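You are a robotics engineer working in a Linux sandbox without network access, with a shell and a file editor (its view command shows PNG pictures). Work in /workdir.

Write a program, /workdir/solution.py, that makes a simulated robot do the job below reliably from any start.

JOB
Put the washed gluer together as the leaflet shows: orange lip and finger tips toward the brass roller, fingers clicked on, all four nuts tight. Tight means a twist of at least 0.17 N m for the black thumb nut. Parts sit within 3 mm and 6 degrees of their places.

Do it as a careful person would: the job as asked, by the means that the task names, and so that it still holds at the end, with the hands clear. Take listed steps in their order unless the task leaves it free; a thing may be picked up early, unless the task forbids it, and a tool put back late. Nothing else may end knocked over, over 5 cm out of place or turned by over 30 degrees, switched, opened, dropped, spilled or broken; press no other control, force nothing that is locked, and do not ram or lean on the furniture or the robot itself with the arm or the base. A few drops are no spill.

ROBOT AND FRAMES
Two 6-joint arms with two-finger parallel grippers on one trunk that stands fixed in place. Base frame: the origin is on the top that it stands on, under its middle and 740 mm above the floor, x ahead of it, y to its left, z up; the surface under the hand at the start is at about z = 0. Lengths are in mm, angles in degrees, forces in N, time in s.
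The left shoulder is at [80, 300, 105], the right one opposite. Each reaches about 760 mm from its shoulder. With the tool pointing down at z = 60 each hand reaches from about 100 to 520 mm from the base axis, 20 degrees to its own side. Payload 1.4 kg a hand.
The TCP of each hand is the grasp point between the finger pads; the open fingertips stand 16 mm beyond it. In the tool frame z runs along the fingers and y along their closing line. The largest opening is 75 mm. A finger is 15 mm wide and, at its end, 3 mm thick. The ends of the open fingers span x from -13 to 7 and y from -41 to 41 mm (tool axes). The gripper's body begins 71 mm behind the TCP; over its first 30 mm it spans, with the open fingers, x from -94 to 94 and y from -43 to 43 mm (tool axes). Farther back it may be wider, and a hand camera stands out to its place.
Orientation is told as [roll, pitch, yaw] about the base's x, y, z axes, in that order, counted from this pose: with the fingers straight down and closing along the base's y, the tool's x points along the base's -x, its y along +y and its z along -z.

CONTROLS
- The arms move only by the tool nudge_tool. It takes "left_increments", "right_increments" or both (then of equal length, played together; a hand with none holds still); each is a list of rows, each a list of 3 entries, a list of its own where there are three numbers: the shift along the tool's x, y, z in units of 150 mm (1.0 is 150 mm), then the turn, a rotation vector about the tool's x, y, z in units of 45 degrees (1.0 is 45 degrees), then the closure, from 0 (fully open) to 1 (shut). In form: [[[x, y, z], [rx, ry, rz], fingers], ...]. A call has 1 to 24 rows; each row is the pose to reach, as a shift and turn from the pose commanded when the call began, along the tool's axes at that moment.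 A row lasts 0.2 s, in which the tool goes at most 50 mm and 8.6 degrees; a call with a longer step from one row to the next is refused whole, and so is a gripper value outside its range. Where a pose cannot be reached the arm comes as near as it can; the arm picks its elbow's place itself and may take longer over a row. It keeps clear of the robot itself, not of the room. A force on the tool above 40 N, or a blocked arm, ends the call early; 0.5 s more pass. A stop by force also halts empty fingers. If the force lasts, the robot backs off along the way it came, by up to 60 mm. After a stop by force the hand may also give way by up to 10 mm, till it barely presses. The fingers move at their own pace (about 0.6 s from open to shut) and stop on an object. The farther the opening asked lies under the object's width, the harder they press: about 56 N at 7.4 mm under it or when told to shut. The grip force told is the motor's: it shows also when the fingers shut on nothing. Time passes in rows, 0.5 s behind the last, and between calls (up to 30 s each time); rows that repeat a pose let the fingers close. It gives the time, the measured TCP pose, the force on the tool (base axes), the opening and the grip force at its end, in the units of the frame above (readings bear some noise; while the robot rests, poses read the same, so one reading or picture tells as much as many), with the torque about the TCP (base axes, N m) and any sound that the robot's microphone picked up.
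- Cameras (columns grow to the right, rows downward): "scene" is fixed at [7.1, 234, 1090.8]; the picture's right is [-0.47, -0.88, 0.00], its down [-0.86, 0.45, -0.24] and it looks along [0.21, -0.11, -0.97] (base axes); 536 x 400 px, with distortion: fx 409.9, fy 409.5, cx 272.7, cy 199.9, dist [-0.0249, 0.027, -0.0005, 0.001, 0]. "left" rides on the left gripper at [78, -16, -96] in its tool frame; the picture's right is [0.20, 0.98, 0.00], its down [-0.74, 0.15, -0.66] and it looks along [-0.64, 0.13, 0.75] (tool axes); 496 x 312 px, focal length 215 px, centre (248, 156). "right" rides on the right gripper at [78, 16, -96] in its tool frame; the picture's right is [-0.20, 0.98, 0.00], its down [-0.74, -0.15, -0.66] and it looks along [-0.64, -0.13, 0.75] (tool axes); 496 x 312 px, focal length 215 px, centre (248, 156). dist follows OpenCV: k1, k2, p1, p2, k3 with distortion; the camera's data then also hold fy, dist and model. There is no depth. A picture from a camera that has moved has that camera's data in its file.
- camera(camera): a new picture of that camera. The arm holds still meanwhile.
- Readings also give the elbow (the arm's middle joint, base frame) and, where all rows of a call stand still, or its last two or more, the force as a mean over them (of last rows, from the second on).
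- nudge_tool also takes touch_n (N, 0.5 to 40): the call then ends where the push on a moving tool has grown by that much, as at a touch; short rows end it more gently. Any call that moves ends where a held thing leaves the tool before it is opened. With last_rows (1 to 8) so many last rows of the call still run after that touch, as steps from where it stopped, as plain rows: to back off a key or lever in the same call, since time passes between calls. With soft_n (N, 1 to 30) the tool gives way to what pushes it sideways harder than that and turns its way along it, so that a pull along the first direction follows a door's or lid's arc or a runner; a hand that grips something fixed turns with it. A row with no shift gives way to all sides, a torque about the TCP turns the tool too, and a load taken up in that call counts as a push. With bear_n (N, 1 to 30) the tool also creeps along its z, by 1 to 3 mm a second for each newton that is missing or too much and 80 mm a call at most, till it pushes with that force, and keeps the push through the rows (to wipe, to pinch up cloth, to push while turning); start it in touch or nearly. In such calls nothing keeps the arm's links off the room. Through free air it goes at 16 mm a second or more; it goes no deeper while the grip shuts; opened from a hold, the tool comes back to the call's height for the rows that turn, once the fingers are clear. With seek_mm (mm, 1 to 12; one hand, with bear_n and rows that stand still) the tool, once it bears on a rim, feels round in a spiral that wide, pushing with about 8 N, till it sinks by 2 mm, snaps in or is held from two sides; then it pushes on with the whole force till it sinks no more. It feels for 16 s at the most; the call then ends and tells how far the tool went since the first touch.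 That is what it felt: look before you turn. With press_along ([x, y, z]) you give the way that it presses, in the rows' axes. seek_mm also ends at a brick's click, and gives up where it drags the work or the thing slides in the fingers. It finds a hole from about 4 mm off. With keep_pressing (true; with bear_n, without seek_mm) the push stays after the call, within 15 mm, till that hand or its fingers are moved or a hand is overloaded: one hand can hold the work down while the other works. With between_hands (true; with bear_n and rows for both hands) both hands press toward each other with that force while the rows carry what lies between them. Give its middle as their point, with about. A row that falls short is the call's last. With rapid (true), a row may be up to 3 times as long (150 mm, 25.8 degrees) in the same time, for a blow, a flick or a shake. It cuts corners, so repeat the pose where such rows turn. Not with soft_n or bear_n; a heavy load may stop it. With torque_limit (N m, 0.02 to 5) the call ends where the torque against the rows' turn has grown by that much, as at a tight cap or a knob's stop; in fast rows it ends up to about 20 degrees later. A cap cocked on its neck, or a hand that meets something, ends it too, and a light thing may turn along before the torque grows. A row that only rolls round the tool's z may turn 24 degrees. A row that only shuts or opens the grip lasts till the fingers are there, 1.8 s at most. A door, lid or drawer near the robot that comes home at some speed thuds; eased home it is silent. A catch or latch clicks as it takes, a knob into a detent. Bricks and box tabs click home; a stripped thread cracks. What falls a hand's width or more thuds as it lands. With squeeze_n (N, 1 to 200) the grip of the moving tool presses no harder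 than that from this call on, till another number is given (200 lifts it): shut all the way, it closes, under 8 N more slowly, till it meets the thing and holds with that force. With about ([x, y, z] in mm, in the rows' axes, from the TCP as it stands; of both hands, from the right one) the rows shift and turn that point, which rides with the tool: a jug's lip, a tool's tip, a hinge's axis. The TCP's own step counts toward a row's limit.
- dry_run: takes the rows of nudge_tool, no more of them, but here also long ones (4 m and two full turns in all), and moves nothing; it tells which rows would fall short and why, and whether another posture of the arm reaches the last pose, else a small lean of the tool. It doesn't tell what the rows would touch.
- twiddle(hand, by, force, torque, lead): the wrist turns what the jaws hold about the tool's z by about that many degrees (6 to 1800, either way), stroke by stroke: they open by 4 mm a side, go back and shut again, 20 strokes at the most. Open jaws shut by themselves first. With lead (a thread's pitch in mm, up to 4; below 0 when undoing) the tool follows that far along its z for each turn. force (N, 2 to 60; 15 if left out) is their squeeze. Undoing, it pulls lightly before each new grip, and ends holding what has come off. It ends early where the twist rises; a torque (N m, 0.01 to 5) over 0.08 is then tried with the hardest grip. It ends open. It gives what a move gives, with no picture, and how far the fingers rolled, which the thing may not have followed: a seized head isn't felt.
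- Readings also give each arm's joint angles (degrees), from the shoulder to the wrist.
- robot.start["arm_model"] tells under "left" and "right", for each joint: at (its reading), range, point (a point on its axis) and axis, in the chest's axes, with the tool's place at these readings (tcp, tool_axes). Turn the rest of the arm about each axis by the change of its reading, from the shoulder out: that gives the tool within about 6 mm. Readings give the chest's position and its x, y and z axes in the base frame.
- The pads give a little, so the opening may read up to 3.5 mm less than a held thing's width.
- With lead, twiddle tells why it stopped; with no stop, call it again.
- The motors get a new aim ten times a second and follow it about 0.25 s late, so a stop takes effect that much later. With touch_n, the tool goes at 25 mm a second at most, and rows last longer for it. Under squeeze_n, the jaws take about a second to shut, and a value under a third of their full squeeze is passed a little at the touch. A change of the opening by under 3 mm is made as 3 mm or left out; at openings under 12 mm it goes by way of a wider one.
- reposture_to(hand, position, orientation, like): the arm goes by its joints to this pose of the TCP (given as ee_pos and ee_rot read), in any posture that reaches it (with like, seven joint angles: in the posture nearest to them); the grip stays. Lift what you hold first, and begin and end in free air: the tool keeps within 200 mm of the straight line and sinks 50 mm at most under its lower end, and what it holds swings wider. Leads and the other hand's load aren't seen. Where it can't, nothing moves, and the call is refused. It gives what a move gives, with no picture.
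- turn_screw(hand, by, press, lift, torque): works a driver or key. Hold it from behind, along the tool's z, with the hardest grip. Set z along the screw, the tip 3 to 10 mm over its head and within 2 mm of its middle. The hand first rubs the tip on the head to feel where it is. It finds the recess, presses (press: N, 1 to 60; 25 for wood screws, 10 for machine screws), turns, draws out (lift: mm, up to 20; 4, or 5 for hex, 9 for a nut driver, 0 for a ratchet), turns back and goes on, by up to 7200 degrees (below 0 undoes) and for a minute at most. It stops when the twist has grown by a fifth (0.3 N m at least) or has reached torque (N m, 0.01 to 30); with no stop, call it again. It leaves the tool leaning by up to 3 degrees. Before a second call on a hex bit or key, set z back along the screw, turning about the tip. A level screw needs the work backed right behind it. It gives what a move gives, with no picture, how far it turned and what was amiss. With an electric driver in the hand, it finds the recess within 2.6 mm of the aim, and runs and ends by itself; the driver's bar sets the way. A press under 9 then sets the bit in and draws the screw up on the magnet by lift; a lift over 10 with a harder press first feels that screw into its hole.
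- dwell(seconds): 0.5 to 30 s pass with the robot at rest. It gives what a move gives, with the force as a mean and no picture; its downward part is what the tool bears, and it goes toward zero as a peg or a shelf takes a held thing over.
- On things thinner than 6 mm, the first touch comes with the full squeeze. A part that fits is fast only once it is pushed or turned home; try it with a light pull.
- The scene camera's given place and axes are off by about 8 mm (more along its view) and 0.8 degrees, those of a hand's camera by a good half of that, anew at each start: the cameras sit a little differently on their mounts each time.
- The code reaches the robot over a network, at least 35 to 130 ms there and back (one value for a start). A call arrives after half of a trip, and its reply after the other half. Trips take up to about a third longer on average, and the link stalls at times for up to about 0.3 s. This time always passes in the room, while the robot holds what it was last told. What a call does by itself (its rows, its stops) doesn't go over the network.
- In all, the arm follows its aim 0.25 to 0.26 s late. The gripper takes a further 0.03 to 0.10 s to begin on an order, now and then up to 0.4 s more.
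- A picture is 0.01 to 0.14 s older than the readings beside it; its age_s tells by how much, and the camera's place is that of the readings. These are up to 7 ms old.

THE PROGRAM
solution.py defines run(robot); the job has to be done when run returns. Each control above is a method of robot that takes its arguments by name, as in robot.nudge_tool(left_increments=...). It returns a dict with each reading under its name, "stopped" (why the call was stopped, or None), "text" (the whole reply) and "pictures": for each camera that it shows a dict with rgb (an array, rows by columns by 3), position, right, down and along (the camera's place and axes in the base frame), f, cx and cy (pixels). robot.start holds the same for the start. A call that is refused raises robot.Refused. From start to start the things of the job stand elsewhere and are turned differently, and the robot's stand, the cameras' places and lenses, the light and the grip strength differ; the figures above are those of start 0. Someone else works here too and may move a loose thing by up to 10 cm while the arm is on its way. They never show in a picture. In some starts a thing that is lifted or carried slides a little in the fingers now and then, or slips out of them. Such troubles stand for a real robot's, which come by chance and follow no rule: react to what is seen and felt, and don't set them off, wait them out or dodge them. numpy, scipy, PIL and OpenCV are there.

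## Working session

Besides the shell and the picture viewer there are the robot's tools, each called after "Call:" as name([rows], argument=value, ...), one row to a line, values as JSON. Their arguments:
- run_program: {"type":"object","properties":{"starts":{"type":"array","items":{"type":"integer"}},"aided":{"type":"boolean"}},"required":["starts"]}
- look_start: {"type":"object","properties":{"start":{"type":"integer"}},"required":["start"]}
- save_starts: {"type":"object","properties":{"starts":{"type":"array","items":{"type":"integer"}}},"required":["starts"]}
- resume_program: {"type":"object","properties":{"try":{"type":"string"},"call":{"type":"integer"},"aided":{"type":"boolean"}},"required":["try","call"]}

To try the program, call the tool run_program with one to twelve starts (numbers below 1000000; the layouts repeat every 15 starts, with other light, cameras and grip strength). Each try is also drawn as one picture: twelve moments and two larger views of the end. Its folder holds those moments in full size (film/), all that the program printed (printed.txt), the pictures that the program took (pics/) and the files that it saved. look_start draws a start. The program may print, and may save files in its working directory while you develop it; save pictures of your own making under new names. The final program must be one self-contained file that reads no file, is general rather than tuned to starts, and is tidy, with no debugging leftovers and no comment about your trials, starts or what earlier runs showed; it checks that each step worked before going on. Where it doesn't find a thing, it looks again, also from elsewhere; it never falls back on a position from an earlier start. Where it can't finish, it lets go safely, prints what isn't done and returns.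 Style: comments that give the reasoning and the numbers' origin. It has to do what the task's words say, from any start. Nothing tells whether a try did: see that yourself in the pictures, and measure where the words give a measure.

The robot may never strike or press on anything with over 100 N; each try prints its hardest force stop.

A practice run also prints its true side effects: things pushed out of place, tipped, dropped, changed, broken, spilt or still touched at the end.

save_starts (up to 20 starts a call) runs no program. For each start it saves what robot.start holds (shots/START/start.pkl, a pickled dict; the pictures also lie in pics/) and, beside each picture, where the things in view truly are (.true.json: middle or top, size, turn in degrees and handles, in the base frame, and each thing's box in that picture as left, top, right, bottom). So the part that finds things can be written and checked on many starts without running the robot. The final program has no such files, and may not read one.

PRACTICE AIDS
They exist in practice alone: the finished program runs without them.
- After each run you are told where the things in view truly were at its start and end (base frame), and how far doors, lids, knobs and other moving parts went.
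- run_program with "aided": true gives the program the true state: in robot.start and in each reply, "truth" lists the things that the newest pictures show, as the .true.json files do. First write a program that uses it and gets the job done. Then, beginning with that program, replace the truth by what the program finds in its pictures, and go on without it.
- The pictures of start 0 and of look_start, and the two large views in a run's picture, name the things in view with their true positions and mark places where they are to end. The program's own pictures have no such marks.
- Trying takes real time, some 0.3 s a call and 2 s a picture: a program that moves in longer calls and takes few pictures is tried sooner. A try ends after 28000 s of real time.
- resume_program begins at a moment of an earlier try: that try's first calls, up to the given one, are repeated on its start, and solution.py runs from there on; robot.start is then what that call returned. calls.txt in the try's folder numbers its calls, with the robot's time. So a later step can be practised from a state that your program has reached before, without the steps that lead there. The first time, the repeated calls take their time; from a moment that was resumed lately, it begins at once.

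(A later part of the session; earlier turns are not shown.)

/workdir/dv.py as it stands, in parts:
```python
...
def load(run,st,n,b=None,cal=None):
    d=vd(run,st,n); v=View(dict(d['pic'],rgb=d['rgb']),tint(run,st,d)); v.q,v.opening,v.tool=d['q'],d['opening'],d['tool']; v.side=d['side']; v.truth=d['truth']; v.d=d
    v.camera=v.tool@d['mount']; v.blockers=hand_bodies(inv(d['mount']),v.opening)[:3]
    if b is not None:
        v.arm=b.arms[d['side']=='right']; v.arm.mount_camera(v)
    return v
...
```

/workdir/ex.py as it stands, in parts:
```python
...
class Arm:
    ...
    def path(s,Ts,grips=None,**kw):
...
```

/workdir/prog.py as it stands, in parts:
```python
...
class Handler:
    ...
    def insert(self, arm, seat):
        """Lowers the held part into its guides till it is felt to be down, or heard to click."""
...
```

```bash
cd /workdir && cat src/p7_handling.py
```

```text
# ---------------------------------------------------------------------------------------------
# Picking up and putting in
# ---------------------------------------------------------------------------------------------

# Offsets (mm) to try when a part does not go in; the fits leave about 0.5 mm each way.
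SEARCH = [(0, 0), (0, 0), (0, 0.8), (0, -0.8), (0.8, 0), (-0.8, 0), (0, 1.6), (0, -1.6), (0.9, 0.9), (-0.9, -0.9),
          (0.9, -0.9), (-0.9, 0.9), (1.6, 0), (-1.6, 0)]
SEARCH_TIPPED = [(x, 0) for x in (0, 0.8, -0.8, 1.6, -1.6, 0, 2.4, -2.4)]  # tipping has taken care of y
PADS = (1.6, 0, 9)  # the middle of the fingertips' hold, in the tool's axes


class Handler:
    def __init__(self, bench):
        self.bench = bench
        self.silent = 0  # how often a finger has gone right down on its peg without a click

    # Measuring

    def see_frame(self, view, extra=()):
        """The frame's pose in the axes of this picture, in which the arm's remaining errors cancel."""
        bench = self.bench

        def fit_from(start, sigma, anchor, expected=None):
            others = [(shape, start @ inv(bench.frame) @ pose) for shape, pose in bench.assembly()] + list(extra)
            return view.fit(FRAME, start, sigma, anchor, others, (5, 4, 3, 2, 1.5, 1.5), expected)

        # The calibrated arm is still off by a millimetre or two, enough for a single fit to catch on wrong edges.
        fit = max((fit_from(shift(*offset) @ bench.frame, sigmas(1.5, 0.3), view.tool, bench.frame)
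                   for offset in grid(2, 2, view.tool[:3, :3].T)),
                  key=lambda each: each.share - 0.01 * gap(view.tool, each.pose @ inv(bench.frame) @ view.tool)[0])
        note('  frame', fit.share, fit.count, untwist(inv(view.tool) @ fit.pose @ inv(bench.frame) @ view.tool) * U)  # dbg
        if fit.share > 0.65 or fit.count < 80:
            return fit.pose
        # It stands loose, so it may have been shifted.
        starts = view.sweep(FRAME, [bench.frame @ turn(yaw=yaw) for yaw in range(-20, 21, 2)], grid(100, 2.5), count=6)
        wide = max((fit_from(start, sigmas((5, 5, 1.5), (0.3, 0.3, 2)), start) for start in starts),
                   key=lambda each: each.share * (each.count > 80))
        note('  WIDE frame', wide.share, wide.count, untwist(inv(bench.frame) @ wide.pose) * U)  # dbg
        if wide.share > max(0.7, fit.share + 0.15):
            if gap(wide.pose, bench.frame)[0] > 4:
                bench.move_frame(wide.pose)
            return wide.pose
        if fit.share < 0.45:
            raise Trouble("the frame is not where it was")
        return fit.pose

    def see_lying(self, view, part, reach):
        """Refines the pose of a loose part."""
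        kind, before, others, guesses = part.kind, part.pose, self.bench.obstacles([part]), [part.pose]
        if is_flat(part.pose):
            rest = min((*kind.rests, kind.floor), key=lambda z: abs(z - part.pose[2, 3]))
            # The arm may be 3 mm higher or lower than it reads; only a large part's size in the picture shows that.
            guesses = [shift(*part.pose[:2, 3], rest + z) @ turn(yaw=yaw_of(part.pose))
                       for z in ((-3, -1.5, 0, 1.5) if kind.shape.radius > 60 else (0,))]
        fit = lying(view, kind, guesses, 12 if part.fallen else reach, reach, others)
        note('  lying', fit.share, fit.likeness, fit.count, untwist(inv(part.pose) @ fit.pose) * U)  # dbg
        if kind.toppled and (part.fallen or fit.likeness < 0.6):
            # Its sides look much alike: from close by, the right one wins by 0.06 or more.
            bar = max(0.7, fit.likeness + 0.04)
            spots = [shift(*fit.pose[:2, 3]) @ turn(yaw=yaw_of(fit.pose) + yaw) for yaw in (0, 180)]
            for side in kind.sides():
                for poses in side.flat() + (side.propped() if kind.upright is FINGER else []):
                    guesses = [spot @ pose for spot in spots for pose in poses]
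                    other = lying(view, side, guesses, 12, min(90, side.unsure), others)
                    note('  side', getattr(side, 'label', 'up'), other.likeness, tilt_of(other.pose)) if other.likeness > bar - 0.15 else None  # dbg
                    stable = is_flat(other.pose) or clearance([(side.shape, other.pose)], others) < 4
                    if stable and other.likeness > bar:
                        fit, part.kind, bar = other, side, other.likeness
        if fit.likeness < 0.5:
            self.bench.misses.append((kind.upright, part.pose[:3, 3]))
            self.bench.lose(part, part.pose)
            raise Trouble("it is not where it was")
        part.pose = fit.pose
        part.tell_ends(before @ part.ends)
        if part.kind is not kind or gap(part.pose, before)[1] > 20:
            raise Trouble("it lies otherwise than it seemed")

    def see_held(self, view, part):
        """Finds a held part's place in the hand. Flat pads leave it free to slide in x and z and to swing about y."""
        expected = view.tool @ part.grasped
        sight = view.tool @ shift(*PADS) @ turn(pitch=-35)  # its z is the camera's line of sight
        # Blur changes a small part's size by 1 to 3 %, so its distance is trusted to the grasp, not to the picture.
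        sigma = sigmas((1, 0.3, 0.2), (0.5, 1, 0.5))
        fit = view.fit(part.shape, view.tool @ part.in_hand, sigma, sight, expected=expected)
        for swing, slide in ((15, 9), (50, 24)):
            angles = grid(swing, min(4, np.degrees(2 / part.shape.radius)), [[1]])[:, 0]
            swung = [view.tool @ about(PADS, turn(pitch=angle)) @ inv(view.tool) @ expected for angle in angles]
            starts = view.sweep(part.shape, swung, grid(slide, 1.0, view.tool[:3, [0, 2]].T), count=5)
            slid = max((view.fit(part.shape, start, sigmas((3, 0.3, 1.5), (0.7, 4, 0.7)), sight, expected=expected)
                        for start in starts), key=lambda each: each.share)
            note('  held', 'SLID' if slid.share > max(0.6, fit.share + 0.1) else '', '%.0f/%.0f' % (100 * fit.share, 100 * slid.share), untwist(inv(sight) @ (slid if slid.share > max(0.6, fit.share + 0.1) else fit).pose @ inv(expected) @ sight) * U)  # dbg
            if slid.share > max(0.6, fit.share + 0.1):
                fit, part.grasped = slid, inv(view.tool) @ slid.pose
            if fit.share > 0.6:  # the right place gives 0.7 or more
                break
        part.in_hand = inv(view.tool) @ fit.pose
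        return fit.share > 0.5

    def see_seat(self, view, part, seat):
        """The pose of a part's seat in the axes of this picture."""
        held = [(part.shape, view.tool @ part.in_hand if part.pose is None else part.pose)]
        frame = self.see_frame(view, held)
        if part.kind is FINGER:  # the peg bar has 0.8 mm of play, which the pegs share
            bar = frame @ PEG_BAR.seats[0]
            others = held + [(FRAME, frame)] + self.bench.assembly(but=PEG_BAR)
            fit = view.fit(PEG_BAR.shape, bar, sigmas((0.5, 0.8, 0.4), (0.2, 0.5, 0.2)), others=others)
            note('  pegs', fit.share, fit.count, untwist(inv(bar) @ fit.pose) * U)  # dbg
            frame = fit.pose @ inv(PEG_BAR.seats[0])
        return frame @ seat

    def see_fitted(self, view, part):
        """A part's seat in the axes of this picture, and how high over it the part stands (None if it is not there).

        Till it clicks, a finger can swivel on its peg; its seat is then given as swivelled.
        """
        target = self.see_seat(view, part, part.seat)
        others = [(FRAME, target @ inv(part.seat))] + self.bench.assembly(but=part.kind)
        swivel, top = (30, 13) if part.kind is FINGER else (0, 25)
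        sigma = sigmas((0.5, 0.5, 2), (0.7, 0.7, 3 if swivel else 0.7))
        fits = [view.fit(part.shape, raised(target, z) @ turn(yaw=yaw), sigma, others=others)
                for z in range(0, top, 3) for yaw in range(-swivel, swivel + 1, 5)]
        fit = max(fits, key=lambda each: each.share - 0.005 * abs(each.pose[2, 3] - target[2, 3]))
        note('  fitted', fit.share, fit.count, fit.pose[2, 3] - target[2, 3], yaw_of(inv(target) @ fit.pose), likeness(view, part.kind, fit, others))  # dbg
        if swivel:  # with so many poses to choose from, a bare peg's edges may fit as well, but not its colour
            fit.share = likeness(view, part.kind, fit, others) * (fit.count > 60)
            target = target @ turn(yaw=yaw_of(inv(target) @ fit.pose))
        return target, fit.pose[2, 3] - target[2, 3] if fit.share > 0.55 else None

    def see_loose(self, view, part, reach):
        """Refines the pose of a part that is to be picked up, be it from the table or from the frame."""
        if part.seat is None:
            return self.see_lying(view, part, reach)
        target, height = self.see_fitted(view, part)
        if height is None:
            self.bench.lose(part, part.pose)
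            raise Trouble("it is not in the frame")
        part.pose = raised(target, height)

    def height_seen(self, arm, part, limit):
        """How high a part stands over its seat (infinite if it is not there). Over `limit`, more views are asked."""
        least = np.inf
        for yaw in (None, 0, 60, -60):
            view = arm.picture() if yaw is None else self.bench.look_at(arm, part.pose[:3, 3], 190, yaws=(yaw,))
            height = None if view is None else self.see_fitted(view, part)[1]
            least = least if height is None else min(least, height)
            if least < limit:
                break
        return least

    # Picking up

    def pick(self, part, grip):
        bench, arm, kind = self.bench, grip.arm, part.kind
        hover, slack = grip.access(part)
        bench.make_room(arm)
        bench.travel(arm, arm.needs(raised(part.pose @ grip.tool, hover)))
        arm.set_grip(grip.width + slack)
        self.see_loose(arm.picture(), part, 7)
        arm.go(raised(part.pose @ grip.tool, 6))
        self.see_loose(arm.picture(), part, 3)
        arm.straight(part.pose @ grip.tool, step=3, push=0.7)  # without the push, friction leaves it 1.4 mm short
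        note('  at grasp', arm.lag)  # dbg
        arm.set_grip(0)
        note('  closed', arm.opening, arm.lag, DEV['reply'][arm.side + '_finger_force'])  # dbg
        if not grip.width - 4 < arm.opening < grip.width + 3:
            raise Trouble("the fingers did not get hold of it")
        # The pads centre the part and square it up.
        miss = untwist(inv(arm.pose) @ part.pose @ grip.tool)
        part.in_hand = part.grasped = twist(miss * [1, 0, 1, 0, 1, 0]) @ inv(grip.tool)
        if part.seat is None:
            part.taken_from = part.pose
        arm.held, arm.stop, part.pose, part.seat, part.width = part, "", None, None, grip.width
        arm.weight, arm.load_point = kind.weight, moved(part.in_hand, part.shape.centre)
        arm.go(raised(arm.pose_at(arm.goal), hover), tolerance=1.2)
        note('  lifted', arm.weight, arm.opening)  # dbg
        self.look_at_held(arm)

    def look_at_held(self, arm):
        view = arm.picture()
        if not self.see_held(view, arm.held):
            raise Trouble("it does not sit in the fingers as it should")
        return view

    # Putting down

    def let_go(self, arm, pose, rise):
        part = arm.held
        arm.relax(0.0)
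        arm.set_grip(part.width + RELEASE_GAP)
        arm.held, part.pose, arm.load_point = None, pose, np.zeros(3)
        note('  released', arm.lag)  # dbg
        arm.rise(rise)

    def lower_onto_table(self, arm, pose):
        part = arm.held
        self.bench.travel(arm, arm.needs(raised(pose, HOVER) @ inv(part.in_hand)))
        self.see_held(arm.picture(), part)
        arm.go(raised(pose, 8) @ inv(part.in_hand))
        arm.straight(raised(pose, -3) @ inv(part.in_hand), step=3)
        note('  down', arm.lag)  # dbg

    def put_down(self, arm, pose):
        self.lower_onto_table(arm, pose)
        self.let_go(arm, shift(*(arm.pose @ arm.held.in_hand)[:2, 3], pose[2, 3]) @ turn(yaw=yaw_of(pose)), HOVER)

    def tumble(self, arm, pose):
        """Stands a toppled part on an edge and draws the fingers out lengthwise. A look has to show how it fell."""
        part = arm.held
        self.lower_onto_table(arm, pose)
        self.let_go(arm, pose, 0)
        self.bench.lose(part, pose)
        arm.straight(arm.pose_at(arm.goal) @ shift(z=-25), step=3)
        arm.rise(HOVER)

    # Putting in

    def line_up(self, arm, seat, offset):
        """Brings the held part to an offset from its seat, and gives the seat's pose as this arm sees it."""
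        part, target = arm.held, self.bench.frame @ seat
        for _ in range(3):
            arm.go(target @ offset @ inv(part.in_hand), tolerance=1.2)
            view = self.look_at_held(arm)
            target = self.see_seat(view, part, seat)
            distance, angle = gap(target @ offset, view.tool @ part.in_hand)
            note('  line up', untwist(inv(target @ offset) @ view.tool @ part.in_hand) * U)  # dbg
            if distance < 3 and angle < 1.5:
                break
        return target

    def height_over(self, arm, target):
        return (inv(target) @ arm.pose @ arm.held.in_hand)[2, 3]

    def tipped_way(self, arm, seat):
        """Offsets from the seat that get a part between walls which leave under 1 mm of play and have no lead-in.

        Tipped, its low side goes in while the other is 10 mm higher. Slid against the low side's wall, it has all
        its play at the other side, which then comes down.
        """
        part, kind, obstacles = arm.held, arm.held.kind, self.bench.obstacles()
        steps = [(-4, kind.entry + 10, 1), (-4, kind.ledge - 0.5, 1), (3.5, kind.ledge - 0.5, 1),
                 (2.5, kind.ledge - 6, 0), (0, kind.ledge - 6, 0)]  # toward the low side, height, share of the tip
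        ways = []
        for end in SIGNS:
            for side in SIGNS if kind.tip[1] else (0,):
                tip = np.multiply(kind.tip, (-end, side))
                way = [shift(kind.aside + side * toward, end * toward, z) @ turn(*share * tip)
                       for toward, z, share in steps]
                tools = [self.bench.frame @ seat @ offset @ inv(part.in_hand) for offset in way]
                joints = [arm.joints_for(tool, arm.goal) for tool in tools]
                if all(q is not None for q in joints):
                    room = min(clearance(hand_bodies(tool, arm.opening), obstacles, 4.0) for tool in tools)
                    ways.append((min(arm.spare(q) for q in joints) + 3 * room, way))
                    note('  way', end, side, room, min(arm.spare(q) for q in joints))  # dbg
        if not ways:
            raise Trouble("it is out of reach")
        return max(ways, key=lambda each: each[0])[1]

    def tip_in(self, arm, target, way):
        """Follows a tipped way; gives up where the low side catches, since pressing would swing it in the fingers."""
        log = []  # dbg
        for offset in way[1:]:
            arm.straight(target @ offset @ inv(arm.held.in_hand), step=2.5)
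            if self.height_over(arm, target) > arm.held.kind.ledge + 2:
                arm.shake()
            log.append('%.1f,%.1f,%.1f,%.1f,%.1f,%.1f' % tuple(untwist(inv(target) @ arm.pose @ arm.held.in_hand) * U))  # dbg
            if self.height_over(arm, target) > arm.held.kind.ledge + 2:
                note('  end first CAUGHT', *log)  # dbg
                return False
        note('  end first', *log)  # dbg
        return True

    def sink(self, arm, target):
        """Lowers the held part onto its seat with a few newtons, shaking it where it is held up."""
        stalls, height = 0, self.height_over(arm, target)
        log = []  # dbg
        while stalls < 3 and height > 1.0:
            # The arm yields 2 mm to a newton, so 9 mm of lead press with 4.5 N at most.
            goal = max(height - 9, -3)
            arm.straight(raised(target, goal) @ inv(arm.held.in_hand), step=3, push=1.5 * stalls, shake=stalls > 0)
            before, height = height, self.height_over(arm, target)
            stalls = 0 if height < before - 5 else stalls + 1
            log.append('%.1f,%.1f,%.1f' % tuple(untwist(inv(target) @ arm.pose @ arm.held.in_hand)[:3]))  # dbg
        note('  sink', *log)  # dbg
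        return height

    def feel_along(self, arm, target, height):
        """Slides a part that stands on its peg to and fro along the line of sight, where its place is least sure."""
        along = arm.pose[:3, 0] * [1, 1, 0]
        log = []  # dbg
        for reach in (4, -5, 6, 0):
            pose = shift(*along / norm(along) * reach) @ raised(target, height)
            arm.straight(pose @ inv(arm.held.in_hand), step=1, push=1.5)
            log.append('%.1f,%.1f,%.1f' % tuple(untwist(inv(target) @ arm.pose @ arm.held.in_hand)[:3]))  # dbg
            if self.height_over(arm, target) < height - 2:
                break
        note('  feel', *log)  # dbg
        return self.sink(arm, target)

    def click_on(self, arm, most):
        """Presses a finger onto its peg, harder and harder till it snaps."""
        force = 4.0
        while force < most and not arm.snapped:
            force += 3
            arm.follow([arm.goal] * 2, push=force)
        note('  push', force, arm.snapped)  # dbg
        for force in np.arange(force, 0, -4):
            arm.follow([arm.goal], push=force)

    def press_home(self, arm, part):
        """Clicks a finger that stands loose on its peg, with the fingertips on its top to either side of the hole."""
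        arm.set_grip(6)
        top = raised(self.see_seat(arm.picture(), part, part.seat), 13.7)[:3, 3]
        tool = arm.pose_at(arm.goal)
        corner = min(moved(tool, [(-3.8, 0, 16), (7, 0, 16)]), key=lambda point: point[2])
        tool = shift(*top - corner) @ tool
        arm.go(raised(tool, 7), tolerance=0.6)
        arm.straight(raised(tool, -1), step=2)
        self.click_on(arm, 31)  # over the 25 N that a push fit may need, short of the robot's stop at 40 N
        arm.relax(0.0)
        arm.rise(part.kind.entry + 14)

    def approach(self, arm, seat):
        """Carries the held part to just above its guides."""
        bench, part = self.bench, arm.held
        offset = shift(seat[0, 0] * part.kind.aside, 0, part.kind.entry + 14)

        def goal():
            return arm.needs(bench.frame @ seat @ offset @ inv(part.in_hand))

        # Before it goes down among the posts, a look shows whether it has slid or the frame has been shifted.
        column = bench.column(arm, goal())
        above = next((q for q in column if lowest(bench.bodies(arm, arm.pose_at(q))) > STUD_TOP + 10), column[-1])
        if above is not column[0]:
            bench.travel(arm, above)
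            view = self.look_at_held(arm)
            self.see_frame(view, [(part.shape, view.tool @ part.in_hand)])
        bench.travel(arm, goal())
        self.line_up(arm, seat, offset)

    def insert(self, arm, seat):
        """Lowers the held part into its guides till it is felt to be down, or heard to click."""
        part, kind = arm.held, arm.held.kind
        self.approach(arm, seat)
        for dx, dy in SEARCH_TIPPED if kind.ledge else SEARCH:
            way = self.tipped_way(arm, seat) if kind.ledge else [shift(z=kind.entry + 4.5)]
            target = shift(dx, dy) @ self.line_up(arm, seat, way[0])
            arm.go(target @ way[0] @ inv(part.in_hand), tolerance=0.8 if kind.ledge else 0.5)
            if kind.ledge and not self.tip_in(arm, target, way):
                continue
            height = self.sink(arm, target)
            if kind is FINGER and height > 3.5 and not arm.snapped:
                height = self.feel_along(arm, target, height)
            if kind is FINGER and height < 4:
                self.click_on(arm, 25)  # harder, and it slides in the fingertips
            if height < kind.proud + 2 or kind is FINGER and arm.snapped:  # caught on a rim, it is 3.6 mm high or more
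                return
            arm.straight(raised(target, kind.entry + 4) @ inv(part.in_hand), step=4)
        raise Trouble("it does not go in")

    def put_in(self, arm, seat):
        part, kind = arm.held, arm.held.kind
        arm.snapped = False
        try:
            self.insert(arm, seat)
        except Trouble:
            if not (kind is FINGER and arm.snapped):  # lifted after its click, a finger would take the peg bar along
                raise
        part.seat = seat
        self.let_go(arm, raised(self.bench.frame @ seat, kind.proud), kind.entry + 14)
        if kind is FINGER:
            for _ in range(2):
                with suppress(Trouble):
                    if not arm.snapped:
                        self.press_home(arm, part)
            part.fitted = arm.snapped
            self.silent += not arm.snapped and self.height_seen(arm, part, 3) < 3
        else:
            part.fitted = self.height_seen(arm, part, kind.proud + 3) < kind.proud + 3
        self.see_fitted(arm.picture(), part) if kind is FINGER else None  # dbg
        if not part.fitted:
            raise Trouble("it does not sit in its place")

    def empty_hand(self, arm, places):
        """After trouble: finds out whether the hand still holds its part, and if so puts it down at the next place."""
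        part = arm.held
        if part:
            arm.relax(part.kind.weight)
            if "left the tool" in arm.stop or abs(arm.opening - part.width) > 4:
                self.bench.lose(part, arm.pose @ part.in_hand)
                arm.held, arm.load_point = None, np.zeros(3)
        arm.stop = ""
        if arm.held:
            place = next(places, None)
            if place is None:
                raise Trouble("there is no place to put it down")
            self.put_down(arm, place)
        elif arm.grip == 0:
            arm.relax(0.0)
            arm.set_grip(arm.opening + RELEASE_GAP)

    def set_down_here(self, arm):
        """The last resort: lowers the held part till something bears it, and lets go. A look has to find it again."""
        part = arm.held
        for _ in range(40):
            arm.straight(raised(arm.pose_at(arm.goal), -6), step=3)
            if arm.lag[2] > 6:
                break
        self.let_go(arm, arm.pose @ part.in_hand, HOVER)
        self.bench.lose(part, part.pose)
```

```bash
cd /workdir && cat src/p8_nuts.py src/p9_job.py
```

```text
# ---------------------------------------------------------------------------------------------
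# Tightening a thumb nut
# ---------------------------------------------------------------------------------------------

PITCH = 1.0
# Twists (N m) beyond the arm's own friction, whose reading scatters by 0.05. The job asks for 0.17.
SNUG, TIGHT = 0.15, 0.3


class NutTurner:
    """Turns a nut clockwise on its stud, stroke by stroke. The hand may lean, so the whole arm takes part."""

    def __init__(self, handler, nut, grip, yaws):
        self.handler, self.bench, self.nut, self.grip, self.arm = handler, handler.bench, nut, grip, grip.arm
        self.first, self.last, self.yaw = yaws[0], yaws[-1], yaws[0]
        self.centre, self.height = (self.bench.frame @ nut.seat)[:3, 3], NUT.proud
        self.idle = 0.0  # what the arm reads as twist with empty fingers

    def tool(self, yaw, height):
        return shift(*self.centre) @ shift(z=height) @ turn(yaw=yaw) @ self.grip.tool

    def swing(self, yaw, push=0.0):
        """Swings the hand about the stud, and gives the twist that it then meets."""
        path = [self.arm.goal]
        for each in np.linspace(self.yaw, yaw, int(abs(yaw - self.yaw) / 7.5) + 2)[1:]:
            path.append(self.arm.needs(self.tool(each, self.height), path[-1]))
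        self.arm.follow(path[1:], push)
        self.yaw = yaw
        return self.arm.torque - self.idle

    def take_up(self):
        """Brings the open fingers round the nut."""
        arm = self.arm
        self.bench.make_room(arm)
        self.bench.travel(arm, arm.needs(self.tool(self.first, NUT_HOVER)))
        arm.set_grip(self.grip.width + STROKE_GAP)
        arm.go(self.tool(self.first, NUT_HOVER))
        target, height = self.handler.see_fitted(arm.picture(), self.nut)
        self.centre = target[:3, 3]
        if height is None:
            if self.handler.height_seen(arm, self.nut, 25) > 25:
                self.bench.lose(self.nut, self.nut.pose)
            raise Trouble("it is not seen on its stud")
        self.height = np.clip(height, 0, NUT.proud)
        arm.go(self.tool(self.first, self.height))
        self.idle = np.median([self.swing(yaw) for yaw in np.linspace(self.first, self.last, 6)[1:]])
        note('  idle', self.idle, self.first - self.last)  # dbg

    def stroke(self, squeeze, step, enough):
        """Turns the nut in steps till `enough` says so of the twists met, and lets go. Gives these twists."""
        arm, twists = self.arm, []
        self.swing(self.first)
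        lag = arm.lag  # dbg
        if norm(arm.lag) > 1.5:  # while the fingers hold the nut, the commanded pose creeps by a millimetre or so
            arm.correct_aim()
        note('  back', lag, arm.lag, arm.q - arm.goal)  # dbg
        arm.set_grip(0, squeeze)
        if abs(arm.opening - self.grip.width) > 4:
            raise Trouble("the fingers did not get hold of it")
        while self.yaw > self.last and not enough(np.array(twists)):
            yaw = max(self.last, self.yaw - step)
            self.height = max(0.0, self.height - PITCH * (self.yaw - yaw) / 360)
            twists.append(self.swing(yaw, push=1.5))  # the push makes the thread start
        note('  stroke', squeeze, '%.1f' % self.height, *['%.0f' % (100 * t) for t in twists])  # dbg
        arm.follow([arm.q])  # unwinds the arm, which would spring round when the fingers open
        arm.set_grip(self.grip.width + STROKE_GAP)
        return np.array(twists)

    def tighten(self):
        def snug(twists):
            return (twists > SNUG).any()

        def tight(twists):
            return (twists > TIGHT).sum() > 1

        self.take_up()
        self.arm.aim_known = False
        # The thread may take a turn to start, and the height is seen to within 2 mm.
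        for _ in range(int((self.height + 4) / PITCH * 360 / (self.first - self.last)) + 2):
            # A squeeze of 40 N slips at about 0.4 N m, so it cannot overdo it. But pads that slip far work their way
            # off the nut, so the steps get short near the end.
            if snug(self.stroke(40, 60 if self.height > 1.5 else 20, snug)):
                if tight(self.stroke(200, 4, lambda twists: tight(twists) or len(twists) > 8 and not snug(twists))):
                    self.arm.rise(NUT_HOVER)
                    if self.handler.height_seen(self.arm, self.nut, 2.5) > 2.5:
                        raise Trouble("it binds before it is down")
                    self.nut.tight, self.nut.pose = True, self.bench.frame @ self.nut.seat
                    return
        raise Trouble("it does not come tight")
# ---------------------------------------------------------------------------------------------
# The job
# ---------------------------------------------------------------------------------------------

# The leaflet's order. Each part drops in from above and is in the way of those before it.
ORDER = PAN, BRONZE_BEARING, BRASS_ROLLER, WIPER, PEG_BAR, FINGER, NYLON_BEARING, BLACK_ROLLER, CAP, NUT, PLATE
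MOVES = 24  # for one seat, counting stops on the way and tries that fail


class Job:
    def __init__(self, robot):
        self.bench = Bench(robot)
        self.planner, self.handler = Planner(self.bench), Handler(self.bench)
        self.troubles = Trouble, robot.Refused
        self.arm = self.bench.arms[0]  # the one that worked last

    def part_in(self, seat):
        return next((part for part in self.bench.parts if part.fitted and gap(part.seat, seat)[0] < 1), None)

    def find_again(self, kind, seat):
        """Looks for missing parts: one that got away over its seat may have dropped into it."""
        bench = self.bench
        point = bench.last_seen.get(kind, bench.frame)[:3, 3]
        if kind in bench.last_seen and norm((point - (bench.frame @ seat)[:3, 3])[:2]) < 20:
            part = Part(kind, bench.frame @ seat)
            part.seat, part.taken_from = seat, None
            height = self.handler.height_seen(self.arm, part, kind.proud + 3)
            if height < 25:
                part.fitted = height < kind.proud + 3 and kind is not FINGER  # a finger still needs its click
                bench.parts.append(part)
        if bench.missing(kind):
            bench.look_round(kind, point)

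    def check_strip(self):
        """Makes sure of the strip's place before the feed plate is put on it."""
        bench = self.bench
        if bench.missing(STRIP):
            bench.look_round(STRIP, next(part for part in bench.parts if part.kind is PLATE).pose[:3, 3])
        for strip in [part for part in bench.parts if part.kind is STRIP]:
            arm = min(bench.arms, key=lambda arm: norm(strip.pose[:3, 3] - arm.foot))
            bench.make_room(arm)
            if view := bench.look_at(arm, strip.pose[:3, 3], 230):
                self.handler.see_lying(view, strip, 7)

    def move(self, kind, seat, back=False):
        """Takes a part of this kind to the seat or a step toward it, or else from there back to the table."""
        bench, handler = self.bench, self.handler
        if bench.missing(kind):
            self.find_again(kind, seat)
            if self.part_in(seat):
                return
        loose = [part for part in bench.parts if part.kind.upright is kind and part.seat is None]
        if kind is PLATE and loose and loose[0].pose[2, 3] < 3:
            self.check_strip()
        try:
            plan = self.planner.next_move(kind, seat)
        except Trouble:
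            self.planner.refused.clear()  # a grip that failed once is better than none
            for part in loose:
                bench.lose(part, part.pose)  # it may have been seen wrongly from afar
            raise
        note('==', kind.name, plan.grip.key, plan.purpose == 'seat', plan.purpose, getattr(plan.part.kind, 'label', ''), untwist(plan.target) * U)  # dbg
        self.arm, seat = plan.grip.arm, inv(bench.frame) @ plan.target
        self.planner.refused.add(plan.grip.key)  # till it has worked
        handler.pick(plan.part, plan.grip)
        if back:
            self.empty_hands()
        elif plan.purpose == "seat":
            handler.put_in(self.arm, seat)
        elif plan.purpose == "rest":
            handler.put_down(self.arm, plan.target)
        else:
            handler.tumble(self.arm, plan.target)
        self.planner.refused.clear()

    def move_finger(self, seat):
        """The same for a finger. If they go right down but none clicks, the peg bar is put in the other way round."""
        bar, fingers = self.part_in(PEG_BAR.seats[0]), [part for part in self.bench.parts if part.kind is FINGER]
        if bar is None:
            self.move(PEG_BAR, PEG_BAR.seats[0])
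        elif self.handler.silent < 2 or any(part.fitted for part in fingers):
            self.move(FINGER, seat)
        elif any(part.seat is not None for part in fingers):
            self.move(FINGER, seat, back=True)
        else:
            print("The fingers do not click, so the peg bar is turned round.")
            bar.pose, bar.seat, bar.fitted = bar.pose @ HALF_TURN, bar.seat @ HALF_TURN, False
            self.handler.silent = 0

    def empty_hands(self):
        for arm in self.bench.arms:
            places = self.planner.resting_places(arm)
            for _ in range(4):
                note('TROUBLE in recovery', arm.stop) if _ else None  # dbg
                with suppress(*self.troubles):
                    self.handler.empty_hand(arm, places)
                    break
            if arm.held:
                self.handler.set_down_here(arm)

    def check_frame(self):
        view = self.bench.look_at(self.arm, moved(self.bench.frame, (0, 0, 40)), 260)
        if view is not None:
            self.handler.see_frame(view)

    def fill(self, kind, seat):
        """Works on one seat till its part is in, and tight if it is a nut."""
        reason = "it took too many moves"
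        troubles = 0
        for _ in range(MOVES):
            part = self.part_in(seat)
            try:
                if troubles > 1:  # perhaps the frame has been shifted
                    troubles = 0
                    self.check_frame()
                if part is None and kind is FINGER:
                    self.move_finger(seat)
                elif part is None:
                    self.move(kind, seat)
                elif kind is NUT and not part.tight:
                    grip, yaws = self.planner.strokes(part)
                    note('== turn nut', grip.key, True)  # dbg
                    self.arm = grip.arm
                    self.planner.refused.add(grip.key)  # another try gets another grip
                    NutTurner(self.handler, part, grip, yaws).tighten()
                else:
                    return
            except self.troubles as trouble:
                note('TROUBLE', trouble)  # dbg
                reason, troubles = str(trouble).split(";")[0], troubles + 1
                print(f"Setback with the {kind.name}: {reason}.")
                self.empty_hands()
        raise Trouble(f"{kind.name}: {reason}")

    def withdraw(self):
        for arm in self.bench.arms:
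            try:
                if arm.held:
                    self.handler.set_down_here(arm)
                self.bench.park(arm)
            except self.troubles:
                with suppress(*self.troubles):
                    arm.rise(60)


def run(robot):
    job = Job(robot)
    DEV['world'] = lambda: dict(frame=job.bench.frame, parts=[(p.kind.name + getattr(p.kind, 'label', ''), p.pose, p.in_hand, p.seat is not None) for p in job.bench.parts], leaflet=[p for _, p in job.bench.leaflet])  # dbg
    steps = [(kind, seat) for kind in ORDER for seat in kind.seats]
    try:
        job.bench.begin()
        while steps:
            checkpoint(job, len(steps))  # dbg
            job.fill(*steps[0])
            steps.pop(0)
        print("The gluer is put together.")
    except Exception as trouble:  # whatever has gone wrong, the hands have to let go and withdraw
        note('CRASH', __import__('traceback').format_exc()) if not isinstance(trouble, job.troubles) else None  # dbg
        # Later parts would shut out the one that is missing, so the work ends here.
        print(f"Stopped ({trouble}). Not done:", ", ".join(kind.name for kind, _ in steps))
    job.withdraw()
```

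```bash
cd /workdir && ls runs | tail -30; ls runs/041_start66 runs/041_start66/state; python3 - <<'E'
import pickle,glob,sys
sys.path.insert(0,'.')
from prog import *
for f in sorted(glob.glob('runs/0[34]*_start*/state/01.pkl')):
    try:
        d=pickle.load(open(f,'rb'))
        pl=[p for p in d['parts'] if p['kind']=='feed plate']
        print(f,d['calls'],[p['pose'][:3,3].round(0) for p in pl])
    except Exception as e: print(f,e)
E
```

```text
029_start91
029_start92
030_start63
030_start64
030_start65
030_start85
030_start89
030_start91
031_start100
031_start93
031_start94
031_start95
031_start96
031_start97
031_start98
031_start99
032_start63
033_start63
034_start63
035_start66
035_start67
035_start68
035_start69
035_start72
035_start93
041_start5051
041_start5074
041_start5076
041_start5099
041_start66
runs/041_start66:
calls.txt
film.png
notes.txt
printed.txt
replies.txt
solution.py
state
views

runs/041_start66/state:
01.pkl
02.pkl
03.pkl
04.pkl
05.pkl
06.pkl
07.pkl
08.pkl
09.pkl
10.pkl
11.pkl
12.pkl
13.pkl
14.pkl
15.pkl
16.pkl
17.pkl
18.pkl
19.pkl
bare.pkl
runs/030_start63/state/01.pkl 1438 [array([ 219., -172.,   10.])]
runs/030_start64/state/01.pkl 1452 [array([ 103., -101.,    0.])]
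runs/030_start65/state/01.pkl 1448 [array([ 157., -166.,   -1.])]
runs/030_start85/state/01.pkl 1595 [array([ 227., -198.,    9.])]
runs/030_start89/state/01.pkl 1795 [array([ 142., -168.,   -0.])]
runs/030_start91/state/01.pkl 1585 [array([ 234., -166.,   10.])]
runs/035_start67/state/01.pkl 1561 [array([ 162., -180.,   -1.])]
runs/035_start68/state/01.pkl 1480 [array([ 142., -146.,   -1.])]
runs/035_start69/state/01.pkl 1370 [array([ 161., -185.,   -1.])]
runs/035_start72/state/01.pkl 1467 [array([ 162., -142.,   -1.])]
runs/035_start93/state/01.pkl 1527 [array([ 219., -171.,    9.])]
runs/041_start5051/state/01.pkl 1383 [array([ 225., -197.,   10.])]
runs/041_start5074/state/01.pkl 1473 [array([ 103., -103.,   -0.])]
runs/041_start5076/state/01.pkl 1575 [array([  85., -109.,   -0.])]
runs/041_start5099/state/01.pkl 1378 [array([ 142., -167.,   -0.])]
runs/041_start66/state/01.pkl 1371 [array([  85., -110.,    0.])]
```

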